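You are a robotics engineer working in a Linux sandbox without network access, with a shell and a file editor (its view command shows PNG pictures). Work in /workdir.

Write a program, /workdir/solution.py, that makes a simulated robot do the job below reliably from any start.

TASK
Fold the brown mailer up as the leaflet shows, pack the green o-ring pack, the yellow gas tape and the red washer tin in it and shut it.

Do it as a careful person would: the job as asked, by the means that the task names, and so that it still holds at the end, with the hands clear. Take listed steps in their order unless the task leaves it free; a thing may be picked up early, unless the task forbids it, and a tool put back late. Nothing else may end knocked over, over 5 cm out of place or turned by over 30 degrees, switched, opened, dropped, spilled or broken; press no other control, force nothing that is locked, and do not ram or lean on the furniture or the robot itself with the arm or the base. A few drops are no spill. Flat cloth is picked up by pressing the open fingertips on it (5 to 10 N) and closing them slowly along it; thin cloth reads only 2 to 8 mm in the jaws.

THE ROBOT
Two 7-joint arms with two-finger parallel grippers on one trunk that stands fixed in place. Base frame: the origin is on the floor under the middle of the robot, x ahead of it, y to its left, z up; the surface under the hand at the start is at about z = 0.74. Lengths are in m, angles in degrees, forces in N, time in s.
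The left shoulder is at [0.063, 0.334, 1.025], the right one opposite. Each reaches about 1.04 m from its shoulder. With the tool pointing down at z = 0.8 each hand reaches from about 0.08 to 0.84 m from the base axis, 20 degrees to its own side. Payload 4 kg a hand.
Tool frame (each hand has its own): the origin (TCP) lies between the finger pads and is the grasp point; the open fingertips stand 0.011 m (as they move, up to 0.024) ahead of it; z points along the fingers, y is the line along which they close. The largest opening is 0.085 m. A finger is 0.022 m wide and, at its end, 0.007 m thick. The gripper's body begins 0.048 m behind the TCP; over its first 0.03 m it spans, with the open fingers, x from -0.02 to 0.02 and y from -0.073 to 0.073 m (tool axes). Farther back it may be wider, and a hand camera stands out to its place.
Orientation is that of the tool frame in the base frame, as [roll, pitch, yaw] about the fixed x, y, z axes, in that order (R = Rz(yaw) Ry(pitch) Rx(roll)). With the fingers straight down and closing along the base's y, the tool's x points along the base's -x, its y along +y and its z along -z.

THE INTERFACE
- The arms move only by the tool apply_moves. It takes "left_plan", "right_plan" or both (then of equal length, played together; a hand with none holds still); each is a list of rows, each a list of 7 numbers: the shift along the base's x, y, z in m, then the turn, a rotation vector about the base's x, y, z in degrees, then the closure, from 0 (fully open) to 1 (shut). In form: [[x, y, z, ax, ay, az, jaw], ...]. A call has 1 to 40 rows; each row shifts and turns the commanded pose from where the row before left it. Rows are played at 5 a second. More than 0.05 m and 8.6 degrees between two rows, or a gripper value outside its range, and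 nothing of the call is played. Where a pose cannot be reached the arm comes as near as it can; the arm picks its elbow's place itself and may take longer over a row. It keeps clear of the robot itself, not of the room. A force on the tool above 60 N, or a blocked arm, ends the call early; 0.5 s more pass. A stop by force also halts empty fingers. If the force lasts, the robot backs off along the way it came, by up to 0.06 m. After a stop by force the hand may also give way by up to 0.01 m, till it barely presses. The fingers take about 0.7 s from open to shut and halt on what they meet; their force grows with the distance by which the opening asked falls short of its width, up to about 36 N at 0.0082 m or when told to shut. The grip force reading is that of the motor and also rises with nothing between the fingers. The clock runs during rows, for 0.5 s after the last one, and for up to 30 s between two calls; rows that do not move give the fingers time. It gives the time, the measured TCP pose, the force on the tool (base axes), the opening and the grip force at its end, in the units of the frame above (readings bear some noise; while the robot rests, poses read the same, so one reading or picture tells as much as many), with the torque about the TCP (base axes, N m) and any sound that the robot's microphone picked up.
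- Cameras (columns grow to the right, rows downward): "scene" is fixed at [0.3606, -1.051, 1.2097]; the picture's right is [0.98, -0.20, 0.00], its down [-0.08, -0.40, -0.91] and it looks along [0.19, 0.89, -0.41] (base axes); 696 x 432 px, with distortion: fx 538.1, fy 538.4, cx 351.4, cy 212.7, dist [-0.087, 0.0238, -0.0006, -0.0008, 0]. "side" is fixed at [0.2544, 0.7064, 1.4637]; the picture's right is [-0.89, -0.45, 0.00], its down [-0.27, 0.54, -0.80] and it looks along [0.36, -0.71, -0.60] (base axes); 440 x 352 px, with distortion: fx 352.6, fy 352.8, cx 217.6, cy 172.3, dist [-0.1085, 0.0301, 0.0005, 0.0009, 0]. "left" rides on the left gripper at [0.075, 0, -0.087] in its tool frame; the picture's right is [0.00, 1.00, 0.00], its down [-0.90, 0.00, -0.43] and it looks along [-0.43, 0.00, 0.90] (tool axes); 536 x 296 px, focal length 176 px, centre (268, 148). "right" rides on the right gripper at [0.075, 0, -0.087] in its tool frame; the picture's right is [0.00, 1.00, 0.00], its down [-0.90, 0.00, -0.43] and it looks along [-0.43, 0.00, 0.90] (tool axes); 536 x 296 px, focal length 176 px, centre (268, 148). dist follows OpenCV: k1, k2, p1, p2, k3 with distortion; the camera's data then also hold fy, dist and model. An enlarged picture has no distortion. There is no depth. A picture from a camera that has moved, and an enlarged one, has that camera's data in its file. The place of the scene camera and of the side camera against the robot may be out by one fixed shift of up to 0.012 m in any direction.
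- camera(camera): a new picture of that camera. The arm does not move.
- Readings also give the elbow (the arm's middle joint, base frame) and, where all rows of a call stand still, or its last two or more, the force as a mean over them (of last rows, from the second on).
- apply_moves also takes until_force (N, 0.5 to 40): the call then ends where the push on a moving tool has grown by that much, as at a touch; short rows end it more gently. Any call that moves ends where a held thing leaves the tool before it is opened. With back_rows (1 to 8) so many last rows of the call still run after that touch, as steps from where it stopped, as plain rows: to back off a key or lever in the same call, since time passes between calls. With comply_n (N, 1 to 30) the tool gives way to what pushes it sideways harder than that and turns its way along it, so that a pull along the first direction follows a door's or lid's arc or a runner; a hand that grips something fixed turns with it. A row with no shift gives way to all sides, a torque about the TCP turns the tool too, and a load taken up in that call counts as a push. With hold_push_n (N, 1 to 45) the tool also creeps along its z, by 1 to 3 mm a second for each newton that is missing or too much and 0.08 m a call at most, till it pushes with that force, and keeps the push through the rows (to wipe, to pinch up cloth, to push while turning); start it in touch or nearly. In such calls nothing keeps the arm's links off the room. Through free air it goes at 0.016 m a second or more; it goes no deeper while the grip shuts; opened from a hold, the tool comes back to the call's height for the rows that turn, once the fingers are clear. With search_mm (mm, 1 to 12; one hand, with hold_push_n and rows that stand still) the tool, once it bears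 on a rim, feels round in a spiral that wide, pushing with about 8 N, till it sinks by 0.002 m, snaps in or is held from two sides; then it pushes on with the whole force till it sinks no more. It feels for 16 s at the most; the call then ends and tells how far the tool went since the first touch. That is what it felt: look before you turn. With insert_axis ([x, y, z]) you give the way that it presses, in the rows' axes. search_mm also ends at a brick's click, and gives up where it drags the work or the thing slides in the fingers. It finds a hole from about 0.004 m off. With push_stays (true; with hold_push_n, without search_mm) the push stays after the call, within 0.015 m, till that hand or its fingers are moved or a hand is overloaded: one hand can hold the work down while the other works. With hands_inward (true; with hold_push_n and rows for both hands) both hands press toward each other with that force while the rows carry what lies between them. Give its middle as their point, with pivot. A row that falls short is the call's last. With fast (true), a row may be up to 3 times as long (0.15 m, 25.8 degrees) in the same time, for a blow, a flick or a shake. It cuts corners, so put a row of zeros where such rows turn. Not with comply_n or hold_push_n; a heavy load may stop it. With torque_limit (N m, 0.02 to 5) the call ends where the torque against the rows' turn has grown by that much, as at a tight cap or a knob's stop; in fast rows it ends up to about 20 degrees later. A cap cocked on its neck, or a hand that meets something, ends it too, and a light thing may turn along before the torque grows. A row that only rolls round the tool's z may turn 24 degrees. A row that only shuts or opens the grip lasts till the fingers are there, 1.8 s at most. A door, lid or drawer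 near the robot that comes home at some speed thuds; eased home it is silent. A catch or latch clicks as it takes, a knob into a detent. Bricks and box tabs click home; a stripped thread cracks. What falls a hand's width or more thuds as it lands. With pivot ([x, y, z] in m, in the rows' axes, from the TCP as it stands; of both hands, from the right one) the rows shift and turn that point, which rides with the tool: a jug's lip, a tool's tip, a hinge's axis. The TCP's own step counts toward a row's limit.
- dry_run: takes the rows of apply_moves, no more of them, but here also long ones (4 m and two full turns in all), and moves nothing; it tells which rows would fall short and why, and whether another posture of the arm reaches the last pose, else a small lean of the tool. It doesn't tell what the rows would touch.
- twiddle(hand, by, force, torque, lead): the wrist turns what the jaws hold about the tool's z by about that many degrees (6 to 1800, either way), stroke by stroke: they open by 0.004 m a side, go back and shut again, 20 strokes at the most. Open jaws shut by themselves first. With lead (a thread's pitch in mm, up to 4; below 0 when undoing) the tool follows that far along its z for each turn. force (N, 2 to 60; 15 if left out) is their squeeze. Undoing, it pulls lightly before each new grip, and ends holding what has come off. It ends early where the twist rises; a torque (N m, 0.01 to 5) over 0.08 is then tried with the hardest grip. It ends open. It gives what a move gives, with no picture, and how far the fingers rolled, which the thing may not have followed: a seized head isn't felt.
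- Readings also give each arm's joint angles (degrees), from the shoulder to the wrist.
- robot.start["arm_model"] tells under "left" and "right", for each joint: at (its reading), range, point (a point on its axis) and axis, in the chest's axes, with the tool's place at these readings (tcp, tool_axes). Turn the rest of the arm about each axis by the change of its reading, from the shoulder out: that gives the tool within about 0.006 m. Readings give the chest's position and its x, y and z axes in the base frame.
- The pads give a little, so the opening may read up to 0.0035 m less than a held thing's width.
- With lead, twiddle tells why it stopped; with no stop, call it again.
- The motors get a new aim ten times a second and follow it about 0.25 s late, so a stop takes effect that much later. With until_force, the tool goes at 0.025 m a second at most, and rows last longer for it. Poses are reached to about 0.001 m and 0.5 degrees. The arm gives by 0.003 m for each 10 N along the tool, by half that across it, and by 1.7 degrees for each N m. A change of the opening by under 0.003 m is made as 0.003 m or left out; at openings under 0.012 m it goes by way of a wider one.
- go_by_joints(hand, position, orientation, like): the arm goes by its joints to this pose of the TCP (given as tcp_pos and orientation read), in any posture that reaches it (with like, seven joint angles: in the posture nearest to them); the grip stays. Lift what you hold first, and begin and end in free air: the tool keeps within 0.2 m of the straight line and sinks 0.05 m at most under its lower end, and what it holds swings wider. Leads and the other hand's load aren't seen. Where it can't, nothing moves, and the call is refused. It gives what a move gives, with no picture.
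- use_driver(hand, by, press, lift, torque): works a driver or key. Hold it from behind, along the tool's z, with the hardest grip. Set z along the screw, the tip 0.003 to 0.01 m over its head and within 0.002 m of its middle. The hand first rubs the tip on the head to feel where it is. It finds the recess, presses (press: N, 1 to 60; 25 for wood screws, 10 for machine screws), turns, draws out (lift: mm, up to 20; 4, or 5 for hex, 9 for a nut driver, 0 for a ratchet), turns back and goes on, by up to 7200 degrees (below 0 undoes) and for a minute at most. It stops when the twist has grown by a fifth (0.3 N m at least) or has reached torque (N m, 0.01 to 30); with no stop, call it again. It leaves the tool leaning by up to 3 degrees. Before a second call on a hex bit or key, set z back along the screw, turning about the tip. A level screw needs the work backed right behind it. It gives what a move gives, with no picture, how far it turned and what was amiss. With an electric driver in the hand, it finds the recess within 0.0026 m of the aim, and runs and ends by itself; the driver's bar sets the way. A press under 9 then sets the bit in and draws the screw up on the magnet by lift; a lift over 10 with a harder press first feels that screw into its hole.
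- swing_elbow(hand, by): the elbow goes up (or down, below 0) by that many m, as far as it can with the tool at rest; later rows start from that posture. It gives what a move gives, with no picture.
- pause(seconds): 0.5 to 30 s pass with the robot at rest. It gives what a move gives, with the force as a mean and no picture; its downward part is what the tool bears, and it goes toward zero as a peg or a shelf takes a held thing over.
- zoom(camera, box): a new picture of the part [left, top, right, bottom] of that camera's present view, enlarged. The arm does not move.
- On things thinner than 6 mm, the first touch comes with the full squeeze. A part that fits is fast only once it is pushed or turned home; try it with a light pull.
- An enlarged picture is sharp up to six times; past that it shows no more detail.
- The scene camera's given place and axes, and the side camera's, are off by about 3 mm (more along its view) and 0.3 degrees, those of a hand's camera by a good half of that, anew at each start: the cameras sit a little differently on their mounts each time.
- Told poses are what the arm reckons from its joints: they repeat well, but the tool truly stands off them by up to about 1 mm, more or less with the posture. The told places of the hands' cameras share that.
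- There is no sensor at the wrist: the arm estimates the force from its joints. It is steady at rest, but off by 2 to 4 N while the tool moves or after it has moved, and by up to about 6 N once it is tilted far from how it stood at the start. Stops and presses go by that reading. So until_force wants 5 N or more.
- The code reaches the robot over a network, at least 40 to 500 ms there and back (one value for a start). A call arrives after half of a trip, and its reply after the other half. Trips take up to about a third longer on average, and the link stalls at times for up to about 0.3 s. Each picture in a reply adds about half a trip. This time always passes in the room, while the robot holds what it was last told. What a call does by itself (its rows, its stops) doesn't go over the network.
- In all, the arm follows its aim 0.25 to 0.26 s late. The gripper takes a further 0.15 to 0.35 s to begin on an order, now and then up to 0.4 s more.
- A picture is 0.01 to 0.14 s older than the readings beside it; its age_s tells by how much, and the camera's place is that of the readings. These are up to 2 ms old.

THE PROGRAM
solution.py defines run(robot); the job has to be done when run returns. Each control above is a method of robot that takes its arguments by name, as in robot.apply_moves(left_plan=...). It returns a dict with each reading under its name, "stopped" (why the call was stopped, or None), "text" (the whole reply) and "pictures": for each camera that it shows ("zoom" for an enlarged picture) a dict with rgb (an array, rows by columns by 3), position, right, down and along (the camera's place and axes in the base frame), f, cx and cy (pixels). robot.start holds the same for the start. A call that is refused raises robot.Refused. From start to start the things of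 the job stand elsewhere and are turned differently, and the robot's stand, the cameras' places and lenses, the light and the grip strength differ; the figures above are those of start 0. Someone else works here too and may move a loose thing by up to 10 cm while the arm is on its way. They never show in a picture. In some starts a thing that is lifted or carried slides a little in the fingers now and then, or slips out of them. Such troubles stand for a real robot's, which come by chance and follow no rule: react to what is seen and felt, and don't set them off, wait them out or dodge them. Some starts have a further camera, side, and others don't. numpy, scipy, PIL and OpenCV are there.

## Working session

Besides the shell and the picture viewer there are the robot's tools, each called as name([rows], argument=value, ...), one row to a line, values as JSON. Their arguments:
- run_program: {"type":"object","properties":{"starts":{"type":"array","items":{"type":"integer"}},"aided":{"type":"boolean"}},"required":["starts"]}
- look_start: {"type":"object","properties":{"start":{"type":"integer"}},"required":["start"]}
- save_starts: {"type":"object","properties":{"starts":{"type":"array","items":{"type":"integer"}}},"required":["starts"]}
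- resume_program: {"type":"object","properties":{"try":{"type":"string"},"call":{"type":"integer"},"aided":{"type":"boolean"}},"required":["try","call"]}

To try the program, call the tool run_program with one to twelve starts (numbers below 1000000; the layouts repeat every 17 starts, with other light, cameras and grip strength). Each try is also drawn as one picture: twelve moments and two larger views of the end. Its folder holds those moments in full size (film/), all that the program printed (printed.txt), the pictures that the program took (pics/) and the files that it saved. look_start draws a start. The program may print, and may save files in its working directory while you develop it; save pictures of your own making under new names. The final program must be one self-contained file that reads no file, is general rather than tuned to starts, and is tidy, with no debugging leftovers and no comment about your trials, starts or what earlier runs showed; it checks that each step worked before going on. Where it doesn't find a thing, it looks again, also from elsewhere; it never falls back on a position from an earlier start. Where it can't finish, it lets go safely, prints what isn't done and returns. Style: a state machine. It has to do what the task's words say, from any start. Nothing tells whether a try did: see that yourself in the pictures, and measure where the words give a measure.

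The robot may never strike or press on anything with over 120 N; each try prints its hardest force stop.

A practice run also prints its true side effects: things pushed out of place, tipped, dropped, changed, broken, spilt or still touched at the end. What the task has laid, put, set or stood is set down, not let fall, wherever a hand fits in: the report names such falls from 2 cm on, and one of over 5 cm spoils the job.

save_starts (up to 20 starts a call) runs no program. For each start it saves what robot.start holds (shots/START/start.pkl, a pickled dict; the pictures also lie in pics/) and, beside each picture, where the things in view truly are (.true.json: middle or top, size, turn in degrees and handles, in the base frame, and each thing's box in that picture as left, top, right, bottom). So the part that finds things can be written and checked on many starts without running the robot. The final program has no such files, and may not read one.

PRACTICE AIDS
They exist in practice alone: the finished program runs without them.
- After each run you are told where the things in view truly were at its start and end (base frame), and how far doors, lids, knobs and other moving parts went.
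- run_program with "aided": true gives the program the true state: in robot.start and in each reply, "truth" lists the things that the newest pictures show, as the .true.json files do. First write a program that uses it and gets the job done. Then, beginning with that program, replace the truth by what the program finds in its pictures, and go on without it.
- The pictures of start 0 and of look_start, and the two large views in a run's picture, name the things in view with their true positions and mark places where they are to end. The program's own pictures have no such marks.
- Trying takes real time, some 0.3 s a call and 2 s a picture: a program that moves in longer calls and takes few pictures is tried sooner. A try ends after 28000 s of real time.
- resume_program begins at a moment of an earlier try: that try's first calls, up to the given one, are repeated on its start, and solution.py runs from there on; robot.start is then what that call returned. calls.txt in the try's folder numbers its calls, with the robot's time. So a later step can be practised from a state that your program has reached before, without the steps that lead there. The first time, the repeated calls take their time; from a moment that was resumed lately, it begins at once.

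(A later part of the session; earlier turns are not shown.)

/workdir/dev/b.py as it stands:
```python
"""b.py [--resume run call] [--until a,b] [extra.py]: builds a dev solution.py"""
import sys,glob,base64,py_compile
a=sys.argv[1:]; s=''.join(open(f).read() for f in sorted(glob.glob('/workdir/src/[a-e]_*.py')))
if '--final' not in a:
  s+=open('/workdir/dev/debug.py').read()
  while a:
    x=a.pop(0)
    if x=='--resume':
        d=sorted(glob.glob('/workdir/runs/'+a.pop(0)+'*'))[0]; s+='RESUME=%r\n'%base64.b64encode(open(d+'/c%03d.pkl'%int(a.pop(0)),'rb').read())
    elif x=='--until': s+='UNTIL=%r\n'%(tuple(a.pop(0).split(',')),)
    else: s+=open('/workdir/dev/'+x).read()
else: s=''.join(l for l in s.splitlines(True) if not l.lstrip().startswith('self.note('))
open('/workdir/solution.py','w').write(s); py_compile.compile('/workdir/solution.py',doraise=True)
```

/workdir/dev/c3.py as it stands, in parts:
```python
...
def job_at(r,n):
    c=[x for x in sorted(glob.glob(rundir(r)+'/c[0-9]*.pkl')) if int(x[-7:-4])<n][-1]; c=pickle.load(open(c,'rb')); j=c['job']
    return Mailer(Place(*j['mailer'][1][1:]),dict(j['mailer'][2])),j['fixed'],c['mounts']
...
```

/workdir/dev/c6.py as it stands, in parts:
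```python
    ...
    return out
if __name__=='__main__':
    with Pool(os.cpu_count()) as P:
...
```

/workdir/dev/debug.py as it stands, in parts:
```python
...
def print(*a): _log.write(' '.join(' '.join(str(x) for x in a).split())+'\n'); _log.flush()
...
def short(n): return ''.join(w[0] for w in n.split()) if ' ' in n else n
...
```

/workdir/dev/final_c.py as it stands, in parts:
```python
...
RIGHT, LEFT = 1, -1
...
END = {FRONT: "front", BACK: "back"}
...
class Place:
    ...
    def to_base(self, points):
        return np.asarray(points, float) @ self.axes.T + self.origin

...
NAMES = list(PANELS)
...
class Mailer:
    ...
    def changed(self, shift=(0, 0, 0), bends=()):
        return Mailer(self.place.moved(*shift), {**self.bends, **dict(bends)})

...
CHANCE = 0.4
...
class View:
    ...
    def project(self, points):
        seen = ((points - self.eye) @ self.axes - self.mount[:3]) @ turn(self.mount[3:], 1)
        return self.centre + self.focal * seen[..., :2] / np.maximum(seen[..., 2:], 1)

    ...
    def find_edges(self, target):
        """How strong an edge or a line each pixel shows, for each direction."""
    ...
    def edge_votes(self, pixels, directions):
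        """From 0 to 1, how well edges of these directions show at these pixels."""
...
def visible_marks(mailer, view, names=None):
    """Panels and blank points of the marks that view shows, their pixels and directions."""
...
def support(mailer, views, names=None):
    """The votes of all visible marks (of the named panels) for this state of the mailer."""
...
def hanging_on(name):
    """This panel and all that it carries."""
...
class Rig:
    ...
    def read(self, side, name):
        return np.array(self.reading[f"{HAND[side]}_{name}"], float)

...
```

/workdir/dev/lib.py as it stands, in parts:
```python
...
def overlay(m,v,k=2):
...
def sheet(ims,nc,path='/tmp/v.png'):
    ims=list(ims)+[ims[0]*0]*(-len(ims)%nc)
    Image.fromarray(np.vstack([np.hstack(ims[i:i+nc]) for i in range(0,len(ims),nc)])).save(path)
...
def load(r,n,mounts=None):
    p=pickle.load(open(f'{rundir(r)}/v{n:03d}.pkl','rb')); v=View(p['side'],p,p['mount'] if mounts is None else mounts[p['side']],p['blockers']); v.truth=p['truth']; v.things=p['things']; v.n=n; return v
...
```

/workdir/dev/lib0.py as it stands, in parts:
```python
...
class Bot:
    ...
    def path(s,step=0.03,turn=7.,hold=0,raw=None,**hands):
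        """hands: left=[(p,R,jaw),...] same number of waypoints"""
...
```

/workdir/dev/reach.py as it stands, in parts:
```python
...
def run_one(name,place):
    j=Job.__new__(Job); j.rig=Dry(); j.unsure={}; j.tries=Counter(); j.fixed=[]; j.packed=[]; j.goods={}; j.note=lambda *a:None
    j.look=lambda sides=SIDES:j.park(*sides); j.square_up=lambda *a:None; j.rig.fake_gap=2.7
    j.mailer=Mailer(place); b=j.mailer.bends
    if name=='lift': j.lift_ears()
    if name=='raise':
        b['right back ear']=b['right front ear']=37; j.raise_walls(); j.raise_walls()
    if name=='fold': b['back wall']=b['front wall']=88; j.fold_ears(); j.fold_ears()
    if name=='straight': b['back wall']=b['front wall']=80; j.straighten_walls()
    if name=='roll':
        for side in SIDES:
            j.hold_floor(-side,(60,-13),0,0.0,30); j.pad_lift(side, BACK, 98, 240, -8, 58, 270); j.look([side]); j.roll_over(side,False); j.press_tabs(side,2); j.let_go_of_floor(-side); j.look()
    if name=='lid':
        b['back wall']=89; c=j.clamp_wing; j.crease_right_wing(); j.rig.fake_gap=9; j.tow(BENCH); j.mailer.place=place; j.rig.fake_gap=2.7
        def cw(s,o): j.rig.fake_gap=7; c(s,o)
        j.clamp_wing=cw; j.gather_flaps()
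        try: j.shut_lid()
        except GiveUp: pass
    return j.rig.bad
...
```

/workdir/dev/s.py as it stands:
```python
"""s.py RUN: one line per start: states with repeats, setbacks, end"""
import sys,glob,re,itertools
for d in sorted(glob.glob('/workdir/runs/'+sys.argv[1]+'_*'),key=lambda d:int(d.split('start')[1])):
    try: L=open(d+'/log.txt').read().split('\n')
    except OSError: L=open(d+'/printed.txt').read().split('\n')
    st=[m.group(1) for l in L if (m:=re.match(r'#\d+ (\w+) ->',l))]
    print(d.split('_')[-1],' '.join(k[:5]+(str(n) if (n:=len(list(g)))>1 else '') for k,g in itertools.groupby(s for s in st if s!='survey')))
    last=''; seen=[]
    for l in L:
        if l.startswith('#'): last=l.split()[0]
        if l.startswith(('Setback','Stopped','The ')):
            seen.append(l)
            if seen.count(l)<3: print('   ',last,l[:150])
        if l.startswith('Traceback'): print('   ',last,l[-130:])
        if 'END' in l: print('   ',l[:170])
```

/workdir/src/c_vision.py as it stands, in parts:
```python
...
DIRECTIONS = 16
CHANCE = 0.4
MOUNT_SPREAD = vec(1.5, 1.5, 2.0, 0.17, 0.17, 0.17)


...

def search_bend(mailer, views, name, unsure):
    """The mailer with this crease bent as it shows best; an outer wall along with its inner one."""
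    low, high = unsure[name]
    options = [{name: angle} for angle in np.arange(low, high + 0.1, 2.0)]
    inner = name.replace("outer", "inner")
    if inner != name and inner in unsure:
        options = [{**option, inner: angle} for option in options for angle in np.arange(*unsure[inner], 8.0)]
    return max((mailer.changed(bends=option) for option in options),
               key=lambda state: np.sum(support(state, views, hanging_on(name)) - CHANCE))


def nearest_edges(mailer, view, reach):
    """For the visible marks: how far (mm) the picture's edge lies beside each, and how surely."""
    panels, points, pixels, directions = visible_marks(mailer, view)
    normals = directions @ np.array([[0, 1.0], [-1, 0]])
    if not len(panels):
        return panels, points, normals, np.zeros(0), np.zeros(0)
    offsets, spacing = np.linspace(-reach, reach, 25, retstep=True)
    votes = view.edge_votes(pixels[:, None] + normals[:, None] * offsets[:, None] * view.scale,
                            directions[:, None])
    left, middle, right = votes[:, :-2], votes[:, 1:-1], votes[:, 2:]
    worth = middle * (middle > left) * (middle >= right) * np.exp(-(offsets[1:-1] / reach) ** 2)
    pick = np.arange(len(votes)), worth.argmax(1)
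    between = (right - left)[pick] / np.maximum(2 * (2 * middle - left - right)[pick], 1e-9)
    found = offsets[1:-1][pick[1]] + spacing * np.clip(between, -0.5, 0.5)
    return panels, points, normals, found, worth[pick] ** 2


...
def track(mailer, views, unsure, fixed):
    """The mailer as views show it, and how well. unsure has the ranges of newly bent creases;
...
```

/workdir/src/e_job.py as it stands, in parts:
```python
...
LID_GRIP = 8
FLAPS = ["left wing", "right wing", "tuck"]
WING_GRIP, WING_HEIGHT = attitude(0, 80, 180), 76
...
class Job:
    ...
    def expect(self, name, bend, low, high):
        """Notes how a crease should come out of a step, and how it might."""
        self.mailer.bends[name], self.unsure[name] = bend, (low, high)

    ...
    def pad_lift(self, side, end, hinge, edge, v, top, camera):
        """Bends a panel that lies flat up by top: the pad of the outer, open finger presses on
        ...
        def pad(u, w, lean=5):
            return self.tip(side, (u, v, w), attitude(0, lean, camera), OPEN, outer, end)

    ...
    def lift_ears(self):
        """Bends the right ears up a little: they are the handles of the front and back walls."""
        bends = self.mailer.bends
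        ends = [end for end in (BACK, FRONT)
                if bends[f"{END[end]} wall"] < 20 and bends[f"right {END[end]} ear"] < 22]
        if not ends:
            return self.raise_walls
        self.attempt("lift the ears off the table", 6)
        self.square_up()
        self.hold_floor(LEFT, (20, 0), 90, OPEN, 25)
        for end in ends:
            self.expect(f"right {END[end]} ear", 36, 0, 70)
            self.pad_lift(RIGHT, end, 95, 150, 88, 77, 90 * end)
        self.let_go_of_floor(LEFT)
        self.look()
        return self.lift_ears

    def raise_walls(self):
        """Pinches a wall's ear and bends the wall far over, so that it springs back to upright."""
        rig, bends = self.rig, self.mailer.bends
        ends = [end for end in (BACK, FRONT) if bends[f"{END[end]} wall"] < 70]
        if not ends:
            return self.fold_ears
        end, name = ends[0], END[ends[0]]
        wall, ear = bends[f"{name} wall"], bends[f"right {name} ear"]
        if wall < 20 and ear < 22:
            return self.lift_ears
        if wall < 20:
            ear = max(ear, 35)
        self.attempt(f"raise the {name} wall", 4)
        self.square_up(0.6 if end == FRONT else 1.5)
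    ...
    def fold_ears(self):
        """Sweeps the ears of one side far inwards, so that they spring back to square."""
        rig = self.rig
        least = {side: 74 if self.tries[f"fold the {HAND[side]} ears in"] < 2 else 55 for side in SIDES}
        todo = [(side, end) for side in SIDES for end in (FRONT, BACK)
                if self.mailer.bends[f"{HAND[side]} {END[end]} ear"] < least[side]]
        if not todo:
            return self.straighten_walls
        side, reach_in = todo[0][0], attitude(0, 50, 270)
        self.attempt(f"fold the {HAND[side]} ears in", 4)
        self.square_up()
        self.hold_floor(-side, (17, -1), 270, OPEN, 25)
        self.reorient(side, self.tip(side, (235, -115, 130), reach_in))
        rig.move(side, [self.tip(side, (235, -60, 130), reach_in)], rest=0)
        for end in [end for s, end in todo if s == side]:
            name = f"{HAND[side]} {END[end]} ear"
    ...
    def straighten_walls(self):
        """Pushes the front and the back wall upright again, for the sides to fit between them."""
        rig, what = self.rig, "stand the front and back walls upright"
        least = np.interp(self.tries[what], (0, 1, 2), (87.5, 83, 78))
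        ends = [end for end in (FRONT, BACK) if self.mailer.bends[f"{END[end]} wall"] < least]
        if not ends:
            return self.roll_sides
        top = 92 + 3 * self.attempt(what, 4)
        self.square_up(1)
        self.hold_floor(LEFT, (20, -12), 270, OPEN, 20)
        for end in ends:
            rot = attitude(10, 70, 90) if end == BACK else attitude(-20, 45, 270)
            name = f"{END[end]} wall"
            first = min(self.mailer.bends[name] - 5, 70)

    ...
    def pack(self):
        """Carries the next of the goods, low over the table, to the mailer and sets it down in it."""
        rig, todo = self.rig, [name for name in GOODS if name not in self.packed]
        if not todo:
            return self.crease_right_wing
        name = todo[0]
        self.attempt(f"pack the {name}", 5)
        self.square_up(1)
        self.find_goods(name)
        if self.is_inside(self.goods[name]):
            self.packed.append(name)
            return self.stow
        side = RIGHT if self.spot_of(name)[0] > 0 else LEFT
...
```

```bash
cd /workdir; python3 dev/s.py 070; grep -h "left side\|pulled\|pinched" runs/070_*/log.txt | grep -c pulled
```

```text
start1014 make_10 calib lift_2 raise3 fold_3 strai2 roll_3 pack stow pack recov pack stow push_ stow pack stow slide stow pack creas2 gathe shut_
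    #466 Setback in pack: stopped in row 9 (right hand): the held thing left the tool; the commanded pose is now the measured one
    #635 shut_lid -> END t=1726 at=[36. -1. 5.] err=[ 0.1 -0.2 0.4] pv=-22 true:gre[ -1. -22. 11.] yel[44. 26. 11.] red[-25. 30. 11.]
start1016 make_ recov make_8 calib lift_2 raise3 fold_3 strai2 roll_3 pack stow pack recov pack stow push_ stow pack stow slide stow pack creas2 gathe shut_
    #17 Setback in make_room: stopped in row 4 (left hand): the held thing left the tool; the commanded pose is now the measured one
    #432 Setback in pack: stopped in row 11 (right hand): the held thing left the tool; the commanded pose is now the measured one
    #600 shut_lid -> END t=1691 at=[26. -4. 1.] err=[-0.1 -1.6 -1. ] pv=-21 true:gre[ 4. -21. 11.] yel[46. 28. 11.] red[-21. 29. 11.]
start2101 make_5 calib lift_2 raise3 fold_3 strai2 roll_3 pack stow pack stow push_ stow pack stow slide stow pack creas2 gathe shut_
    #555 shut_lid -> END t=1493 at=[30. 5. 4.] err=[-0.9 -0.2 0. ] pv=-22 true:gre[ 2. -22. 11.] yel[49. 28. 11.] red[-23. 25. 11.]
start2103 make_4 calib lift_2 raise3 fold_3 strai2 roll_3 pack stow pack stow push_ stow pack stow slide stow pack creas2 gathe shut_
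    #535 shut_lid -> END t=1510 at=[26. 6. 3.] err=[-1.8 -0.3 0.1] pv=-24 true:gre[ 1. -24. 11.] yel[47. 24. 11.] red[-24. 25. 11.]
start2105 make_7 calib lift_2 raise3 fold_3 strai2 roll_3 pack stow pack stow push_ stow pack stow slide stow pack creas2 gathe shut_
    #556 shut_lid -> END t=1462 at=[21. 7. 0.] err=[-0.2 1.2 0.3] pv=-22 true:gre[ -2. -22. 11.] yel[45. 27. 11.] red[-24. 28. 11.]
start2108 make_4 calib lift_2 raise3 fold_3 strai2 roll_3 pack stow pack stow push_ stow pack stow slide stow pack creas2 gathe shut_
    #511 shut_lid -> END t=1440 at=[28. 2. 1.] err=[-0.5 0.5 0.3] pv=-21 true:gre[ 3. -21. 11.] yel[45. 27. 11.] red[-23. 29. 11.]
start2110 make_4 calib lift_2 raise3 fold_3 strai2 roll_3 pack stow pack stow push_ stow pack stow slide stow pack creas2 gathe shut_
    #522 shut_lid -> END t=1550 at=[27. 1. 6.] err=[-1.3 -0.4 0.3] pv=-19 true:gre[ -3. -19. 11.] yel[45. 30. 11.] red[-22. 29. 11.]
start2112 make_3 calib lift_2 recov lift_ recov lift_ recov lift_ raise3 fold_3 strai2 roll_3 pack recov pack stow pack stow push_ stow pack stow slide stow pack creas2 gathe shut_
    #97 Setback in lift_ears: the edge of the card is not to be felt
    #134 Setback in lift_ears: the edge of the card is not to be felt
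    #397 Setback in pack: stopped in row 20 (right hand): the held thing left the tool; the commanded pose is now the measured one
    #611 shut_lid -> END t=1943 at=[19. 9. 3.] err=[-2.9 -0.5 -0.5] pv=-20 true:gre[ -3. -20. 11.] yel[47. 26. 11.] red[-23. 29. 11.]
0
```

```bash
cd /workdir; awk '/calibrate ->/{f=1} f{print} /lift_ears -> raise_walls/{if(f) exit}' runs/070_start2112/log.txt | cut -c1-200; echo; grep -h "preload" runs/070_*/log.txt runs/06[01]_*/log.txt | awk '{print $3,$4,$5}' | awk '{k=$2" "$3; c[k]++} END{for(k in c) print k,c[k]}' | sort
```

```text
#52 calibrate -> lift_ears t=124 at=[ 2. -1. -1.] err=[-1.1 3. -0.5]
#59 look 0.68 at=[ 3. -2. -1.] err=[ 0.2 2. -0. ]
#61 hold L lag=[0. 0. 0.] F=[-4 -8 25] g=85.7 err=[-1.4 3.2 -0.5]
#68 preload 0.5 5 R lag=[ 6.3 0.3 -0.2] F=[ 8 -2 2] g=85.7 err=[-1.5 3.2 -0.6]
#69 lifted R lag=[ 0.1 -0.2 -0.9] F=[ 3 -1 -2] g=85.3 err=[-2.5 1.5 -1.2] rbe=77
#79 preload 0.5 5 R lag=[ 5.1 0.3 -0.3] F=[ 9 -3 3] g=85.7 err=[-3.5 0.6 -0.4] rbe=38
#80 lifted R lag=[-0.8 1.2 -0.6] F=[ 2 -2 -2] g=85.3 err=[-4.3 -0.9 0.2] rfe=77
#91 look 0.65 at=[ 6. 1. -2.] err=[ 0.3 2.4 -0.1] rfe=2/38! rbe=40/38
#91 lift_ears -> lift_ears t=241 at=[ 6. 1. -2.] err=[ 0.3 2.4 -0.1]
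#95 look 0.68 at=[ 6. 1. -2.] err=[0.5 1.9 0. ] rfe=7/38!
#97 hold L lag=[0. 0. 0.] F=[-1 -6 25] g=85.7 err=[-0.4 2.7 -0.2]
Setback in lift_ears: the edge of the card is not to be felt
#106 lift_ears -> recover t=289 at=[ 6. 1. -2.] err=[-0.7 2.9 -0. ] rfe=44
#116 look 0.63 at=[ 7. 1. -2.] err=[ 0.3 2.5 -0.1] rfe=4/38!
#120 drag err=[-0.5 2.1 -0.4]
#128 look 0.64 at=[8. 1. 1.] err=[-0.3 3. -0.3] rfe=6/38!
#128 recover -> lift_ears t=356 at=[8. 1. 1.] err=[-0.3 3. -0.3]
#132 look 0.69 at=[ 9. -0. 1.] err=[ 0.7 1.9 -0. ] rfe=6/38!
#134 hold L lag=[0. 0. 0.] F=[-3 -8 25] g=85.7 err=[-0.5 3.3 -0.3]
Setback in lift_ears: the edge of the card is not to be felt
#143 lift_ears -> recover t=404 at=[8. 1. 1.] err=[-0.9 3.6 -0.1] rfe=45
#153 look 0.64 at=[9. 0. 1.] err=[ 0.2 2.8 -0. ] rfe=6/38!
#153 recover -> lift_ears t=444 at=[9. 0. 1.] err=[ 0.2 2.8 -0. ]
#157 look 0.68 at=[ 9. -1. 1.] err=[0.5 1.3 0. ] rfe=5/38!
#159 hold L lag=[0. 0. 0.] F=[-2 -9 26] g=85.7 err=[-0.5 3.3 -0.1]
Setback in lift_ears: the edge of the card is not to be felt
#168 lift_ears -> recover t=491 at=[9. 0. 1.] err=[-0.8 3.3 -0. ] rfe=45
#178 look 0.64 at=[10. -0. 2.] err=[-0.1 2.8 0.3] rfe=40/38
#178 recover -> lift_ears t=530 at=[10. -0. 2.] err=[-0.1 2.8 0.3]
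#178 lift_ears -> raise_walls t=530 at=[10. -0. 2.] err=[-0.1 2.8 0.3]

-1 L 2
-1 R 2
11 L 1
11 R 4
5 L 25
5 R 36
L lag=[-3.6 1
L lag=[-4.5 1
L lag=[-4.6 1
L lag=[-4.9 1
L lag=[-5.1 2
L lag=[-5.2 1
L lag=[-5.3 1
L lag=[-6. 1
L lag=[-8.6 1
L lag=[-8.7 1
L lag=[-9. 1
R lag=[ 13
R lag=[-0.4 1
R lag=[0.7 1
R lag=[0.8 1
R lag=[1.3 1
R lag=[1.7 1
R lag=[3. 1
R lag=[4.4 1
R lag=[4.5 1
R lag=[6. 1
```

```bash
cd /workdir; cat dev/lib.py | head -30; ls runs/070_start2112/*.pkl | xargs -n1 basename | tr '\n' ' ' | cut -c1-500; echo; cat dev/c3.py
```

```text
import sys,glob,json,pickle,time,os
from PIL import Image
exec(''.join(open(f).read() for f in sorted(glob.glob('/workdir/src/[a-e]_*.py'))))
np.set_printoptions(precision=2,suppress=True,linewidth=200)
NOB=np.array([[0,0,-1e4,1.]])
def overlay(m,v,k=2):
    im=np.clip(np.exp(v.logs)-12,0,255); im=(255*(im/255)**0.8).astype('u1'); im=cv2.resize(im,None,fx=k,fy=k,interpolation=cv2.INTER_CUBIC)
    _,_,px,d=visible_marks(m,v)
    if len(px):
      vt=v.edge_votes(px,d)[0]
      for p,e,t in zip(px,d,vt):
        a=((p-e*1.2+.5)*k-.5)*16; b=((p+e*1.2+.5)*k-.5)*16
        cv2.line(im,tuple(map(int,a)),tuple(map(int,b)),(0,255,255) if t>0.5 else (255,0,255),1,cv2.LINE_AA,4)
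    return im
def sheet(ims,nc,path='/tmp/v.png'):
    ims=list(ims)+[ims[0]*0]*(-len(ims)%nc)
    Image.fromarray(np.vstack([np.hstack(ims[i:i+nc]) for i in range(0,len(ims),nc)])).save(path)
_d=open('/workdir/dev/debug.py').read()
class D: fresh={}
exec(_d[_d.index('TN={'):_d.index('_call=Rig')]+_d[_d.index('def true_place'):_d.index('def report')])
def rundir(r): return sorted(glob.glob('/workdir/runs/'+r+'*'))[0]
def load(r,n,mounts=None):
    p=pickle.load(open(f'{rundir(r)}/v{n:03d}.pkl','rb')); v=View(p['side'],p,p['mount'] if mounts is None else mounts[p['side']],p['blockers']); v.truth=p['truth']; v.things=p['things']; v.n=n; return v
def ids(r): return sorted(int(os.path.basename(f)[1:-4]) for f in glob.glob(rundir(r)+'/v*.pkl'))
c005.pkl c027.pkl c030.pkl c034.pkl c038.pkl c052.pkl c091.pkl c106.pkl c128.pkl c143.pkl c153.pkl c168.pkl c178.pkl c196.pkl c214.pkl c238.pkl c262.pkl c289.pkl c335.pkl c381.pkl c397.pkl c418.pkl c439.pkl c448.pkl c472.pkl c482.pkl c485.pkl c493.pkl c517.pkl c527.pkl c533.pkl c540.pkl c562.pkl c591.pkl v001.pkl v002.pkl v004.pkl v005.pkl v011.pkl v013.pkl v029.pkl v030.pkl v037.pkl v038.pkl v043.pkl v044.pkl v048.pkl v052.pkl v059.pkl v090.pkl v091.pkl v095.pkl v115.pkl v116.pkl v127.pkl v128.

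exec(open('/workdir/dev/c1.py').read().split("if __name__")[0])
def job_at(r,n):
    c=[x for x in sorted(glob.glob(rundir(r)+'/c[0-9]*.pkl')) if int(x[-7:-4])<n][-1]; c=pickle.load(open(c,'rb')); j=c['job']
    return Mailer(Place(*j['mailer'][1][1:]),dict(j['mailer'][2])),j['fixed'],c['mounts']
m0,fixed,mounts=job_at('064_start1016',310)
def pv(n,side):
    v=View(side,pic(f'/workdir/runs/063_start1016/pics/{n}_zoom.png'),mounts[side],NOB); v.find_edges(m0.place.origin); return v
def show(tag,m,h,q): 
    b=[m.bends[f'{h} {p}'] for p in('outer','top','inner')]; print(tag,np.round(b),'h=%.0f q=%.2f'%(cos_sin(np.cumsum(b))[1]@(69,7,66),q))
for a in (414,458,484,546):
    t=time.time(); m,q=track(m0.changed(bends={'left outer':51,'left top':33,'left inner':77}),[pv(a,RIGHT),pv(a+1,LEFT)],{'left outer':(0,96),'left inner':(-20,100)},fixed); show(f'{a} {time.time()-t:.0f}s',m,'left',q)
m,q=track(m0.changed(bends={'left outer':15,'left inner':3}),[pv(371,LEFT)],{'left outer':(0,40),'left inner':(0,30)},fixed); show('371',m,'left',q)
for d in sorted(glob.glob('/workdir/runs/06[01]_*')):
    r=os.path.basename(d); L=open(d+'/log.txt').read().split('\n'); o=[]
    for a,b in zip(L,L[1:]):
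        k=re.search(r'^#(\d+) look.* ([rl])o=(-?\d+)/',b)
        if 'lifted' in a and k:
            n=int(k.group(1)); h='right' if 'lifted R' in a else 'left'; m,fx,_=job_at(r,n); v=load(r,n); v.find_edges(m.place.origin)
            m,q=track(m.changed(bends={h+' outer':15,h+' inner':3}),[v],{h+' outer':(0,40),h+' inner':(0,30)},fx)
            b=[m.bends[f'{h} {p}'] for p in('outer','top','inner')]; o.append('%s %.0f/%.0f h=%.0f'%(h[0],b[0],b[2],cos_sin(np.cumsum(b))[1]@(69,7,66)))
    print(r,' | '.join(o))
```

```bash
cd /workdir; cat > dev/c7.py <<'E'
exec(open('/workdir/dev/c3.py').read().split("m0,fixed")[0])
r='070_start2112'
m,fx,_=job_at(r,92); vs=[load(r,90),load(r,91)]
for v in vs: v.find_edges(m.place.origin)
n='right front ear'
for v in vs:
    print(v.side,' '.join('%d:%.1f(%d)'%(a,np.sum(s-CHANCE),len(s)) for a in range(0,72,4) for s in [support(m.changed(bends={n:a}),[v],[n])]))
ims=[]
for v in vs:
  for a in (2,38):
    im=overlay(m.changed(bends={n:a}),v,5); c=(v.project(m.place.to_base((125,-95,10)))*5).astype(int)
    im=np.pad(im,((200,200),(200,200),(0,0))); ims.append(im[c[1]:c[1]+400,c[0]:c[0]+400])
sheet(ims,4)
E
python3 dev/c7.py
```

```text
1 0:9.4(22) 4:8.9(22) 8:8.8(22) 12:8.8(22) 16:8.3(22) 20:8.5(22) 24:8.3(22) 28:9.4(22) 32:7.4(22) 36:10.8(22) 40:11.6(22) 44:8.3(22) 48:5.2(22) 52:4.4(21) 56:2.2(17) 60:2.4(16) 64:1.5(16) 68:-2.7(18)
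-1 0:2.5(22) 4:3.0(22) 8:2.4(22) 12:2.1(22) 16:2.2(22) 20:1.8(22) 24:1.1(22) 28:0.4(22) 32:0.1(22) 36:-0.0(22) 40:-0.1(22) 44:-0.4(22) 48:-0.8(22) 52:-0.9(22) 56:-1.2(22) 60:-1.2(22) 64:-1.3(22) 68:-1.7(22)
```

View /tmp/v.png

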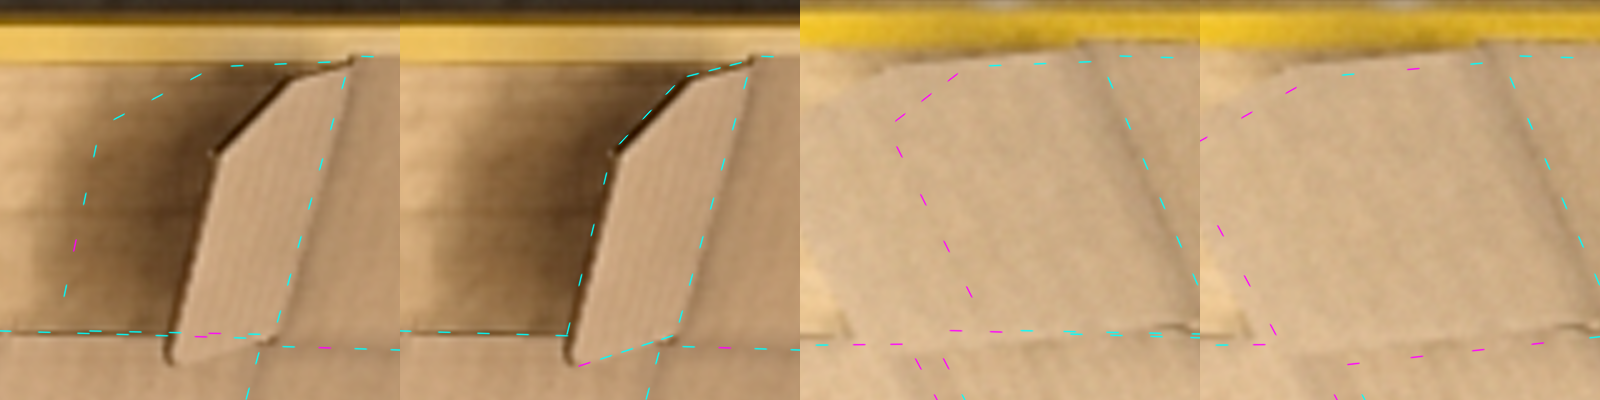

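```bash
cd /workdir; cat > dev/c8.py <<'E'
"""search_bend's score, plain against sharp, on recorded looks"""
exec(open('/workdir/dev/c3.py').read().split("m0,fixed")[0])
from multiprocessing import Pool
def scores(m,views,names):
    out=np.zeros(4)
    for v in views:
        _,_,px,d=visible_marks(m,v,names)
        if not len(px): continue
        nr=d@np.array([[0,1.],[-1,0]]); c=v.edge_votes(px,d)[0]; out[0]+=np.sum(c-CHANCE)
        for k,w in enumerate((3.5,5,7)):
            w=w*max(v.scale,0.75)
            s=np.minimum(v.edge_votes(px+w*nr,d)[0],v.edge_votes(px-w*nr,d)[0])
            out[k+1]+=np.sum(c-np.maximum(CHANCE,np.minimum(s,c)))
    return out
RANGE={'lift_ears':lambda n:(0,70) if 'ear' in n else None,'raise_walls':lambda n:(-50,50) if 'ear' in n else (0,120) if 'wall' in n else None,
 'fold_ears':lambda n:(-40,110) if 'ear' in n else (60,104) if 'wall' in n else None,'straighten_walls':lambda n:(60,104) if 'wall' in n else None,
 'roll_sides':lambda n:(0,96) if 'outer' in n else None,'crease_right_wing':lambda n:(-10,112) if 'wing' in n else None}
def one(d):
    cv2.setNumThreads(1); r=os.path.basename(d); L=open(d+'/log.txt').read().split('\n'); out=[]
    for a,b in zip(L,L[1:]):
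        k=re.match(r'#(\d+) look',a); s=re.match(r'#(\d+) (\w+) ->',b)
        if not(k and s and k.group(1)==s.group(1) and s.group(2) in RANGE): continue
        n=int(k.group(1)); m,fx,_=job_at(r,n+1); vs=[load(r,n-1),load(r,n)]
        for v in vs: v.find_edges(m.place.origin)
        for sh,e,t in re.findall(r' (\w+)=(-?\d+)/(-?\d+)',a):
            for name in NAMES:
                if short(name)==sh and RANGE[s.group(2)](name):
                    lo,hi=RANGE[s.group(2)](name); t_=float(t)
                    if not lo<=t_<=hi or (sh in('rw','lw'))!=('wing' in name): continue
                    A=np.arange(lo,hi+.1,2.); S=np.array([scores(m.changed(bends={name:x}),vs,hanging_on(name)) for x in A])
                    near=np.abs(A-t_)<=7; far=np.abs(A-t_)>16
                    out.append((r,n,s.group(2),sh,t_,A[S.argmax(0)],S[near].max(0)-S[far].max(0) if far.any() else np.ones(4)*9))
    return out
if __name__=='__main__':
    with Pool(2) as P: R=sum(P.map(one,sorted(glob.glob('/workdir/runs/06[01]_*')+glob.glob('/workdir/runs/070_*')),1),[])
    pickle.dump(R,open('/tmp/c8.pkl','wb'))
    for st in RANGE:
        X_=[r for r in R if r[2]==st]
        if not X_: continue
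        E=np.array([np.abs(r[5]-r[4]) for r in X_]); M=np.array([r[6] for r in X_])
        print(st,len(X_),'err>10',(E>10).sum(0),'mean',E.mean(0),'margin min',M.min(0),'p10',np.percentile(M,10,axis=0))
    for r in R:
        if (np.abs(r[5]-r[4])>10).any(): print(*r)
E
time python3 dev/c8.py 2>&1 | cut -c1-170 | head -50
```

```text
lift_ears 44 err>10 [1 1 0 0] mean [3.   3.23 2.05 1.73] margin min [-0.45 -0.16  0.2   1.11] p10 [1.92 2.06 3.84 3.9 ]
raise_walls 60 err>10 [0 0 0 0] mean [1.17 2.07 1.3  1.53] margin min [0.52 0.64 2.57 2.08] p10 [7.61 4.88 6.23 6.37]
fold_ears 84 err>10 [0 0 1 0] mean [2.83 2.93 4.   2.83] margin min [ 0.69  0.26 -0.21  0.72] p10 [4.15 4.14 4.09 4.34]
roll_sides 46 err>10 [0 0 0 0] mean [1.57 2.26 1.7  1.83] margin min [21.07 12.4  17.62 19.4 ] p10 [24.11 15.8  18.85 22.2 ]
crease_right_wing 20 err>10 [0 0 1 0] mean [1.75 2.35 2.85 1.95] margin min [ 2.28  0.06 -0.62  1.6 ] p10 [6.92 4.84 5.7  6.43]
060_start75 109 lift_ears rfe 38.0 [38. 58. 38. 38.] [ 1.68 -0.16  0.2   1.11]
061_start249 299 fold_ears lfe 88.0 [90. 90. -2. 90.] [ 0.69  0.26 -0.21  0.72]
070_start2112 91 lift_ears rfe 38.0 [ 0. 42. 42. 40.] [-0.45  0.2   1.22  1.93]
070_start2112 562 crease_right_wing rw 68.0 [72. 68. 52. 72.] [ 2.28  0.06 -0.62  1.6 ]
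real	2m24.679s
user	4m44.036s
sys	0m0.:00s
```

```bash
cd /workdir; sed -i 's/enumerate((3.5,5,7))/enumerate((7,8.5,10.5))/' dev/c8.py; time python3 dev/c8.py 2>&1 | cut -c1-170 | head -30
```

```text
lift_ears 44 err>10 [1 0 0 0] mean [3.   1.73 2.05 1.91] margin min [-0.45  1.11  1.7   1.68] p10 [1.92 3.9  3.7  3.16]
raise_walls 60 err>10 [0 0 0 0] mean [1.17 1.53 1.43 1.2 ] margin min [0.52 2.08 1.84 1.65] p10 [7.61 6.37 6.29 6.66]
fold_ears 84 err>10 [0 0 0 0] mean [2.83 2.83 2.95 2.98] margin min [0.69 0.72 0.88 1.44] p10 [4.15 4.34 4.8  5.09]
roll_sides 46 err>10 [0 0 0 0] mean [1.57 1.83 1.61 1.57] margin min [21.07 19.4  18.58 20.03] p10 [24.11 22.2  21.64 22.39]
crease_right_wing 20 err>10 [0 0 0 0] mean [1.75 1.95 1.75 1.75] margin min [2.28 1.6  1.69 2.24] p10 [6.92 6.43 6.88 6.62]
070_start2112 91 lift_ears rfe 38.0 [ 0. 40. 40. 40.] [-0.45  1.93  2.36  2.1 ]
real	2m26.166s
user	4m45.779s
sys	0m0.832s
```

```bash
cd /workdir; cp -r src dev/src_070; python3 - <<'E'
p='src/c_vision.py'; s=open(p).read()
s=s.replace('''def search_bend(mailer, views, name, unsure):''','''def sharpness(mailer, views, names):
    """How much better the named panels' edges show than what lies on both sides of them;
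    the wide rim of a shadow gains nothing."""
    total = 0.0
    for view in views:
        _, _, pixels, directions = visible_marks(mailer, view, names)
        if len(pixels):
            aside = 9 * view.scale * directions @ QUARTER_TURN
            votes = view.edge_votes(np.array([pixels, pixels + aside, pixels - aside]), directions)
            total += np.sum(votes[0] - np.maximum(votes.min(0), CHANCE))
    return total


def search_bend(mailer, views, name, unsure):''')
s=s.replace("key=lambda state: np.sum(support(state, views, hanging_on(name)) - CHANCE))","key=lambda state: sharpness(state, views, hanging_on(name)))")
s=s.replace("normals = directions @ np.array([[0, 1.0], [-1, 0]])","normals = directions @ QUARTER_TURN")
s=s.replace("CHANCE = 0.4\n","CHANCE = 0.4\nQUARTER_TURN = np.array([[0, 1.0], [-1, 0]])\n")
open(p,'w').write(s)
p='src/e_job.py'; s=open(p).read()
old='''            self.expect(f"right {END[end]} ear", 36, 0, 70)
            self.pad_lift(RIGHT, end, 95, 150, 88, 77, 90 * end)
'''
new='''            # An ear whose edge is not felt on the table stands up already.
            self.expect(f"right {END[end]} ear", 36, 24, 70)
            self.pad_lift(RIGHT, end, 95, 150, 88, 77, 90 * end)
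            self.expect(f"right {END[end]} ear", 36, 0, 70)
'''
assert old in s; open(p,'w').write(s.replace(old,new))
E
python3 dev/c3.py 2>&1 | cut -c1-150
cat > dev/c9.py <<'E'
"""whole track() on the recorded looks at the end of a state, from the expected bends"""
exec(open('/workdir/dev/c8.py').read().split("def one")[0])
def one(d):
    cv2.setNumThreads(1); r=os.path.basename(d); L=open(d+'/log.txt').read().split('\n'); out=[]
    for a,b in zip(L,L[1:]):
        k=re.match(r'#(\d+) look',a); s=re.match(r'#(\d+) (\w+) ->',b)
        if not(k and s and k.group(1)==s.group(1) and s.group(2) in [*RANGE,'shut_lid']): continue
        st=s.group(2); n=int(k.group(1))
        m,fx,_=job_at(r,n+1); vs=[load(r,n-1),load(r,n)]; un={}; T={}
        if st=='shut_lid':
            m=m.changed(bends={'lid':90,'left wing':101,'right wing':101,'tuck':90}); fx=fx+FLAPS; un={'lid':(30,94)}; T={'lid':(90,90)}
        else:
          for sh,e,t in re.findall(r' (\w+)=(-?\d+)/(-?\d+|\?)',a):
            for name in NAMES:
                if short(name)==sh and RANGE[st](name):
                    lo,hi=RANGE[st](name); t_=float(t if t!='?' else e)
                    if lo<=t_<=hi: un[name]=(lo,hi); T[name]=(t_,float(e))
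        for v in vs: v.find_edges(m.place.origin)
        f,q=track(m,vs,un,fx)
        out+=[(r,n,st,name,t,e,f.bends[name]) for name,(t,e) in T.items()]
    return out
if __name__=='__main__':
    with Pool(2) as P: R=sum(P.map(one,sorted(glob.glob('/workdir/runs/06[01]_*')+glob.glob('/workdir/runs/070_*')),1),[])
    for st in sorted({r[2] for r in R}):
        A=np.array([r[4:] for r in R if r[2]==st]); print(st,len(A),'old %.2f new %.2f'%(np.abs(A[:,1]-A[:,0]).mean(),np.abs(A[:,2]-A[:,0]).mean()),'max',np.abs(A[:,1:]-A[:,:1]).max(0))
    for r in R:
        if abs(r[6]-r[4])>7: print(*r)
E
time python3 dev/c9.py 2>&1 | cut -c1-150 | head -30
```

```text
414 7s [ 4. 33.  7.] h=55 q=0.80
458 7s [ 3. 27. 44.] h=70 q=0.88
484 7s [ 5. 13. 64.] h=73 q=0.87
546 7s [ 2. 33. 39.] h=71 q=0.87
371 [  7.   0. -11.] h=5 q=0.80
060_start116 r 7/21 h=42 | l 8/16 h=37
060_start17 r 13/8 h=40 | l 5/21 h=36
060_start35 r 11/16 h=44 | l -0/3 h=3 | l -2/7 h=3 | l 18/2 h=46
060_start57 r 16/3 h=43 | l 3/-2 h=6 | l 16/4 h=44
060_start75 r 13/6 h=39 | l 2/3 h=7 | l 15/3 h=41
060_start97 r 8/22 h=43 | l 3/-0 h=6 | l 2/7 h=12 | l 16/5 h=44
061_start206 r 18/1 h=44 | l -0/6 h=6 | l 11/13 h=42
061_start225 r 8/24 h=45 | l 3/-5 h=1 | l 16/6 h=46
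061_start249 r 14/8 h=43 | l 0/2 h=4 | l 14/6 h=40
061_start268 r 18/-0 h=43 | l 2/3 h=8 | l 2/6 h=12 | l 16/3 h=43
061_start305 r 15/10 h=48 | l 0/10 h=13 | l 12/15 h=46
061_start35 r 12/13 h=44 | l -1/10 h=10 | l 15/10 h=47
crease_right_wing 20 old 2.35 new 1.56 max [12.   7.9]
fold_ears 172 old 1.46 new 1.54 max [7.   7.51]
lift_ears 44 old 2.66 new 1.65 max [36.    7.85]
raise_walls 144 old 0.57 new 0.76 max [10.    5.14]
roll_sides 46 old 1.80 new 1.88 max [5.   4.92]
shut_lid 20 old 0.00 new 2.19 max [0.   4.09]
straighten_walls 40 old 0.00 new 0.40 max [0. 3.]
060_start116 136 lift_ears right back ear 37.0 29.0 29.152864210173085
060_start97 167 fold_ears right back ear 85.0 85.0 77.49253594478043
061_start249 275 fold_ears right back ear 85.0 78.0 77.80303474066085
061_start268 217 fold_ears left front ear 88.0 95.0 95.06468103284924
070_start1016 551 crease_right_wing right wing 67.0 75.0 74.8994873355135
real	4m11.054s
user	7m47.792s
sys	0m0.904s
```

```bash
cd /workdir; python3 dev/b.py --final; cp solution.py dev/final_d.py; awk 'length>118' solution.py; wc -l solution.py; grep -n "note\|truth\|open(\|pickle" solution.py; python3 - <<'E'
import ast,re,collections
s=open('/workdir/solution.py').read(); t=ast.parse(s)
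names=[n.name for n in ast.walk(t) if isinstance(n,(ast.FunctionDef,ast.ClassDef))]+[x.id for n in t.body if isinstance(n,ast.Assign) for y in n.targets for x in ast.walk(y) if isinstance(x,ast.Name)]
print('unused:',[n for n in names if len(re.findall(r'\b'+n+r'\b',s))<2 and n not in('run','__init__')])
for f in ast.walk(t):
    if isinstance(f,ast.FunctionDef):
        st={n.id for n in ast.walk(f) if isinstance(n,ast.Name) and isinstance(n.ctx,ast.Store)}|{a.arg for a in f.args.args}; ld={n.id for n in ast.walk(f) if isinstance(n,ast.Name) and isinstance(n.ctx,ast.Load)}
        if st-ld-{'_','self'}: print(f.name,st-ld-{'_','self'})
E
```

```text
1857 solution.py
unused: []
```

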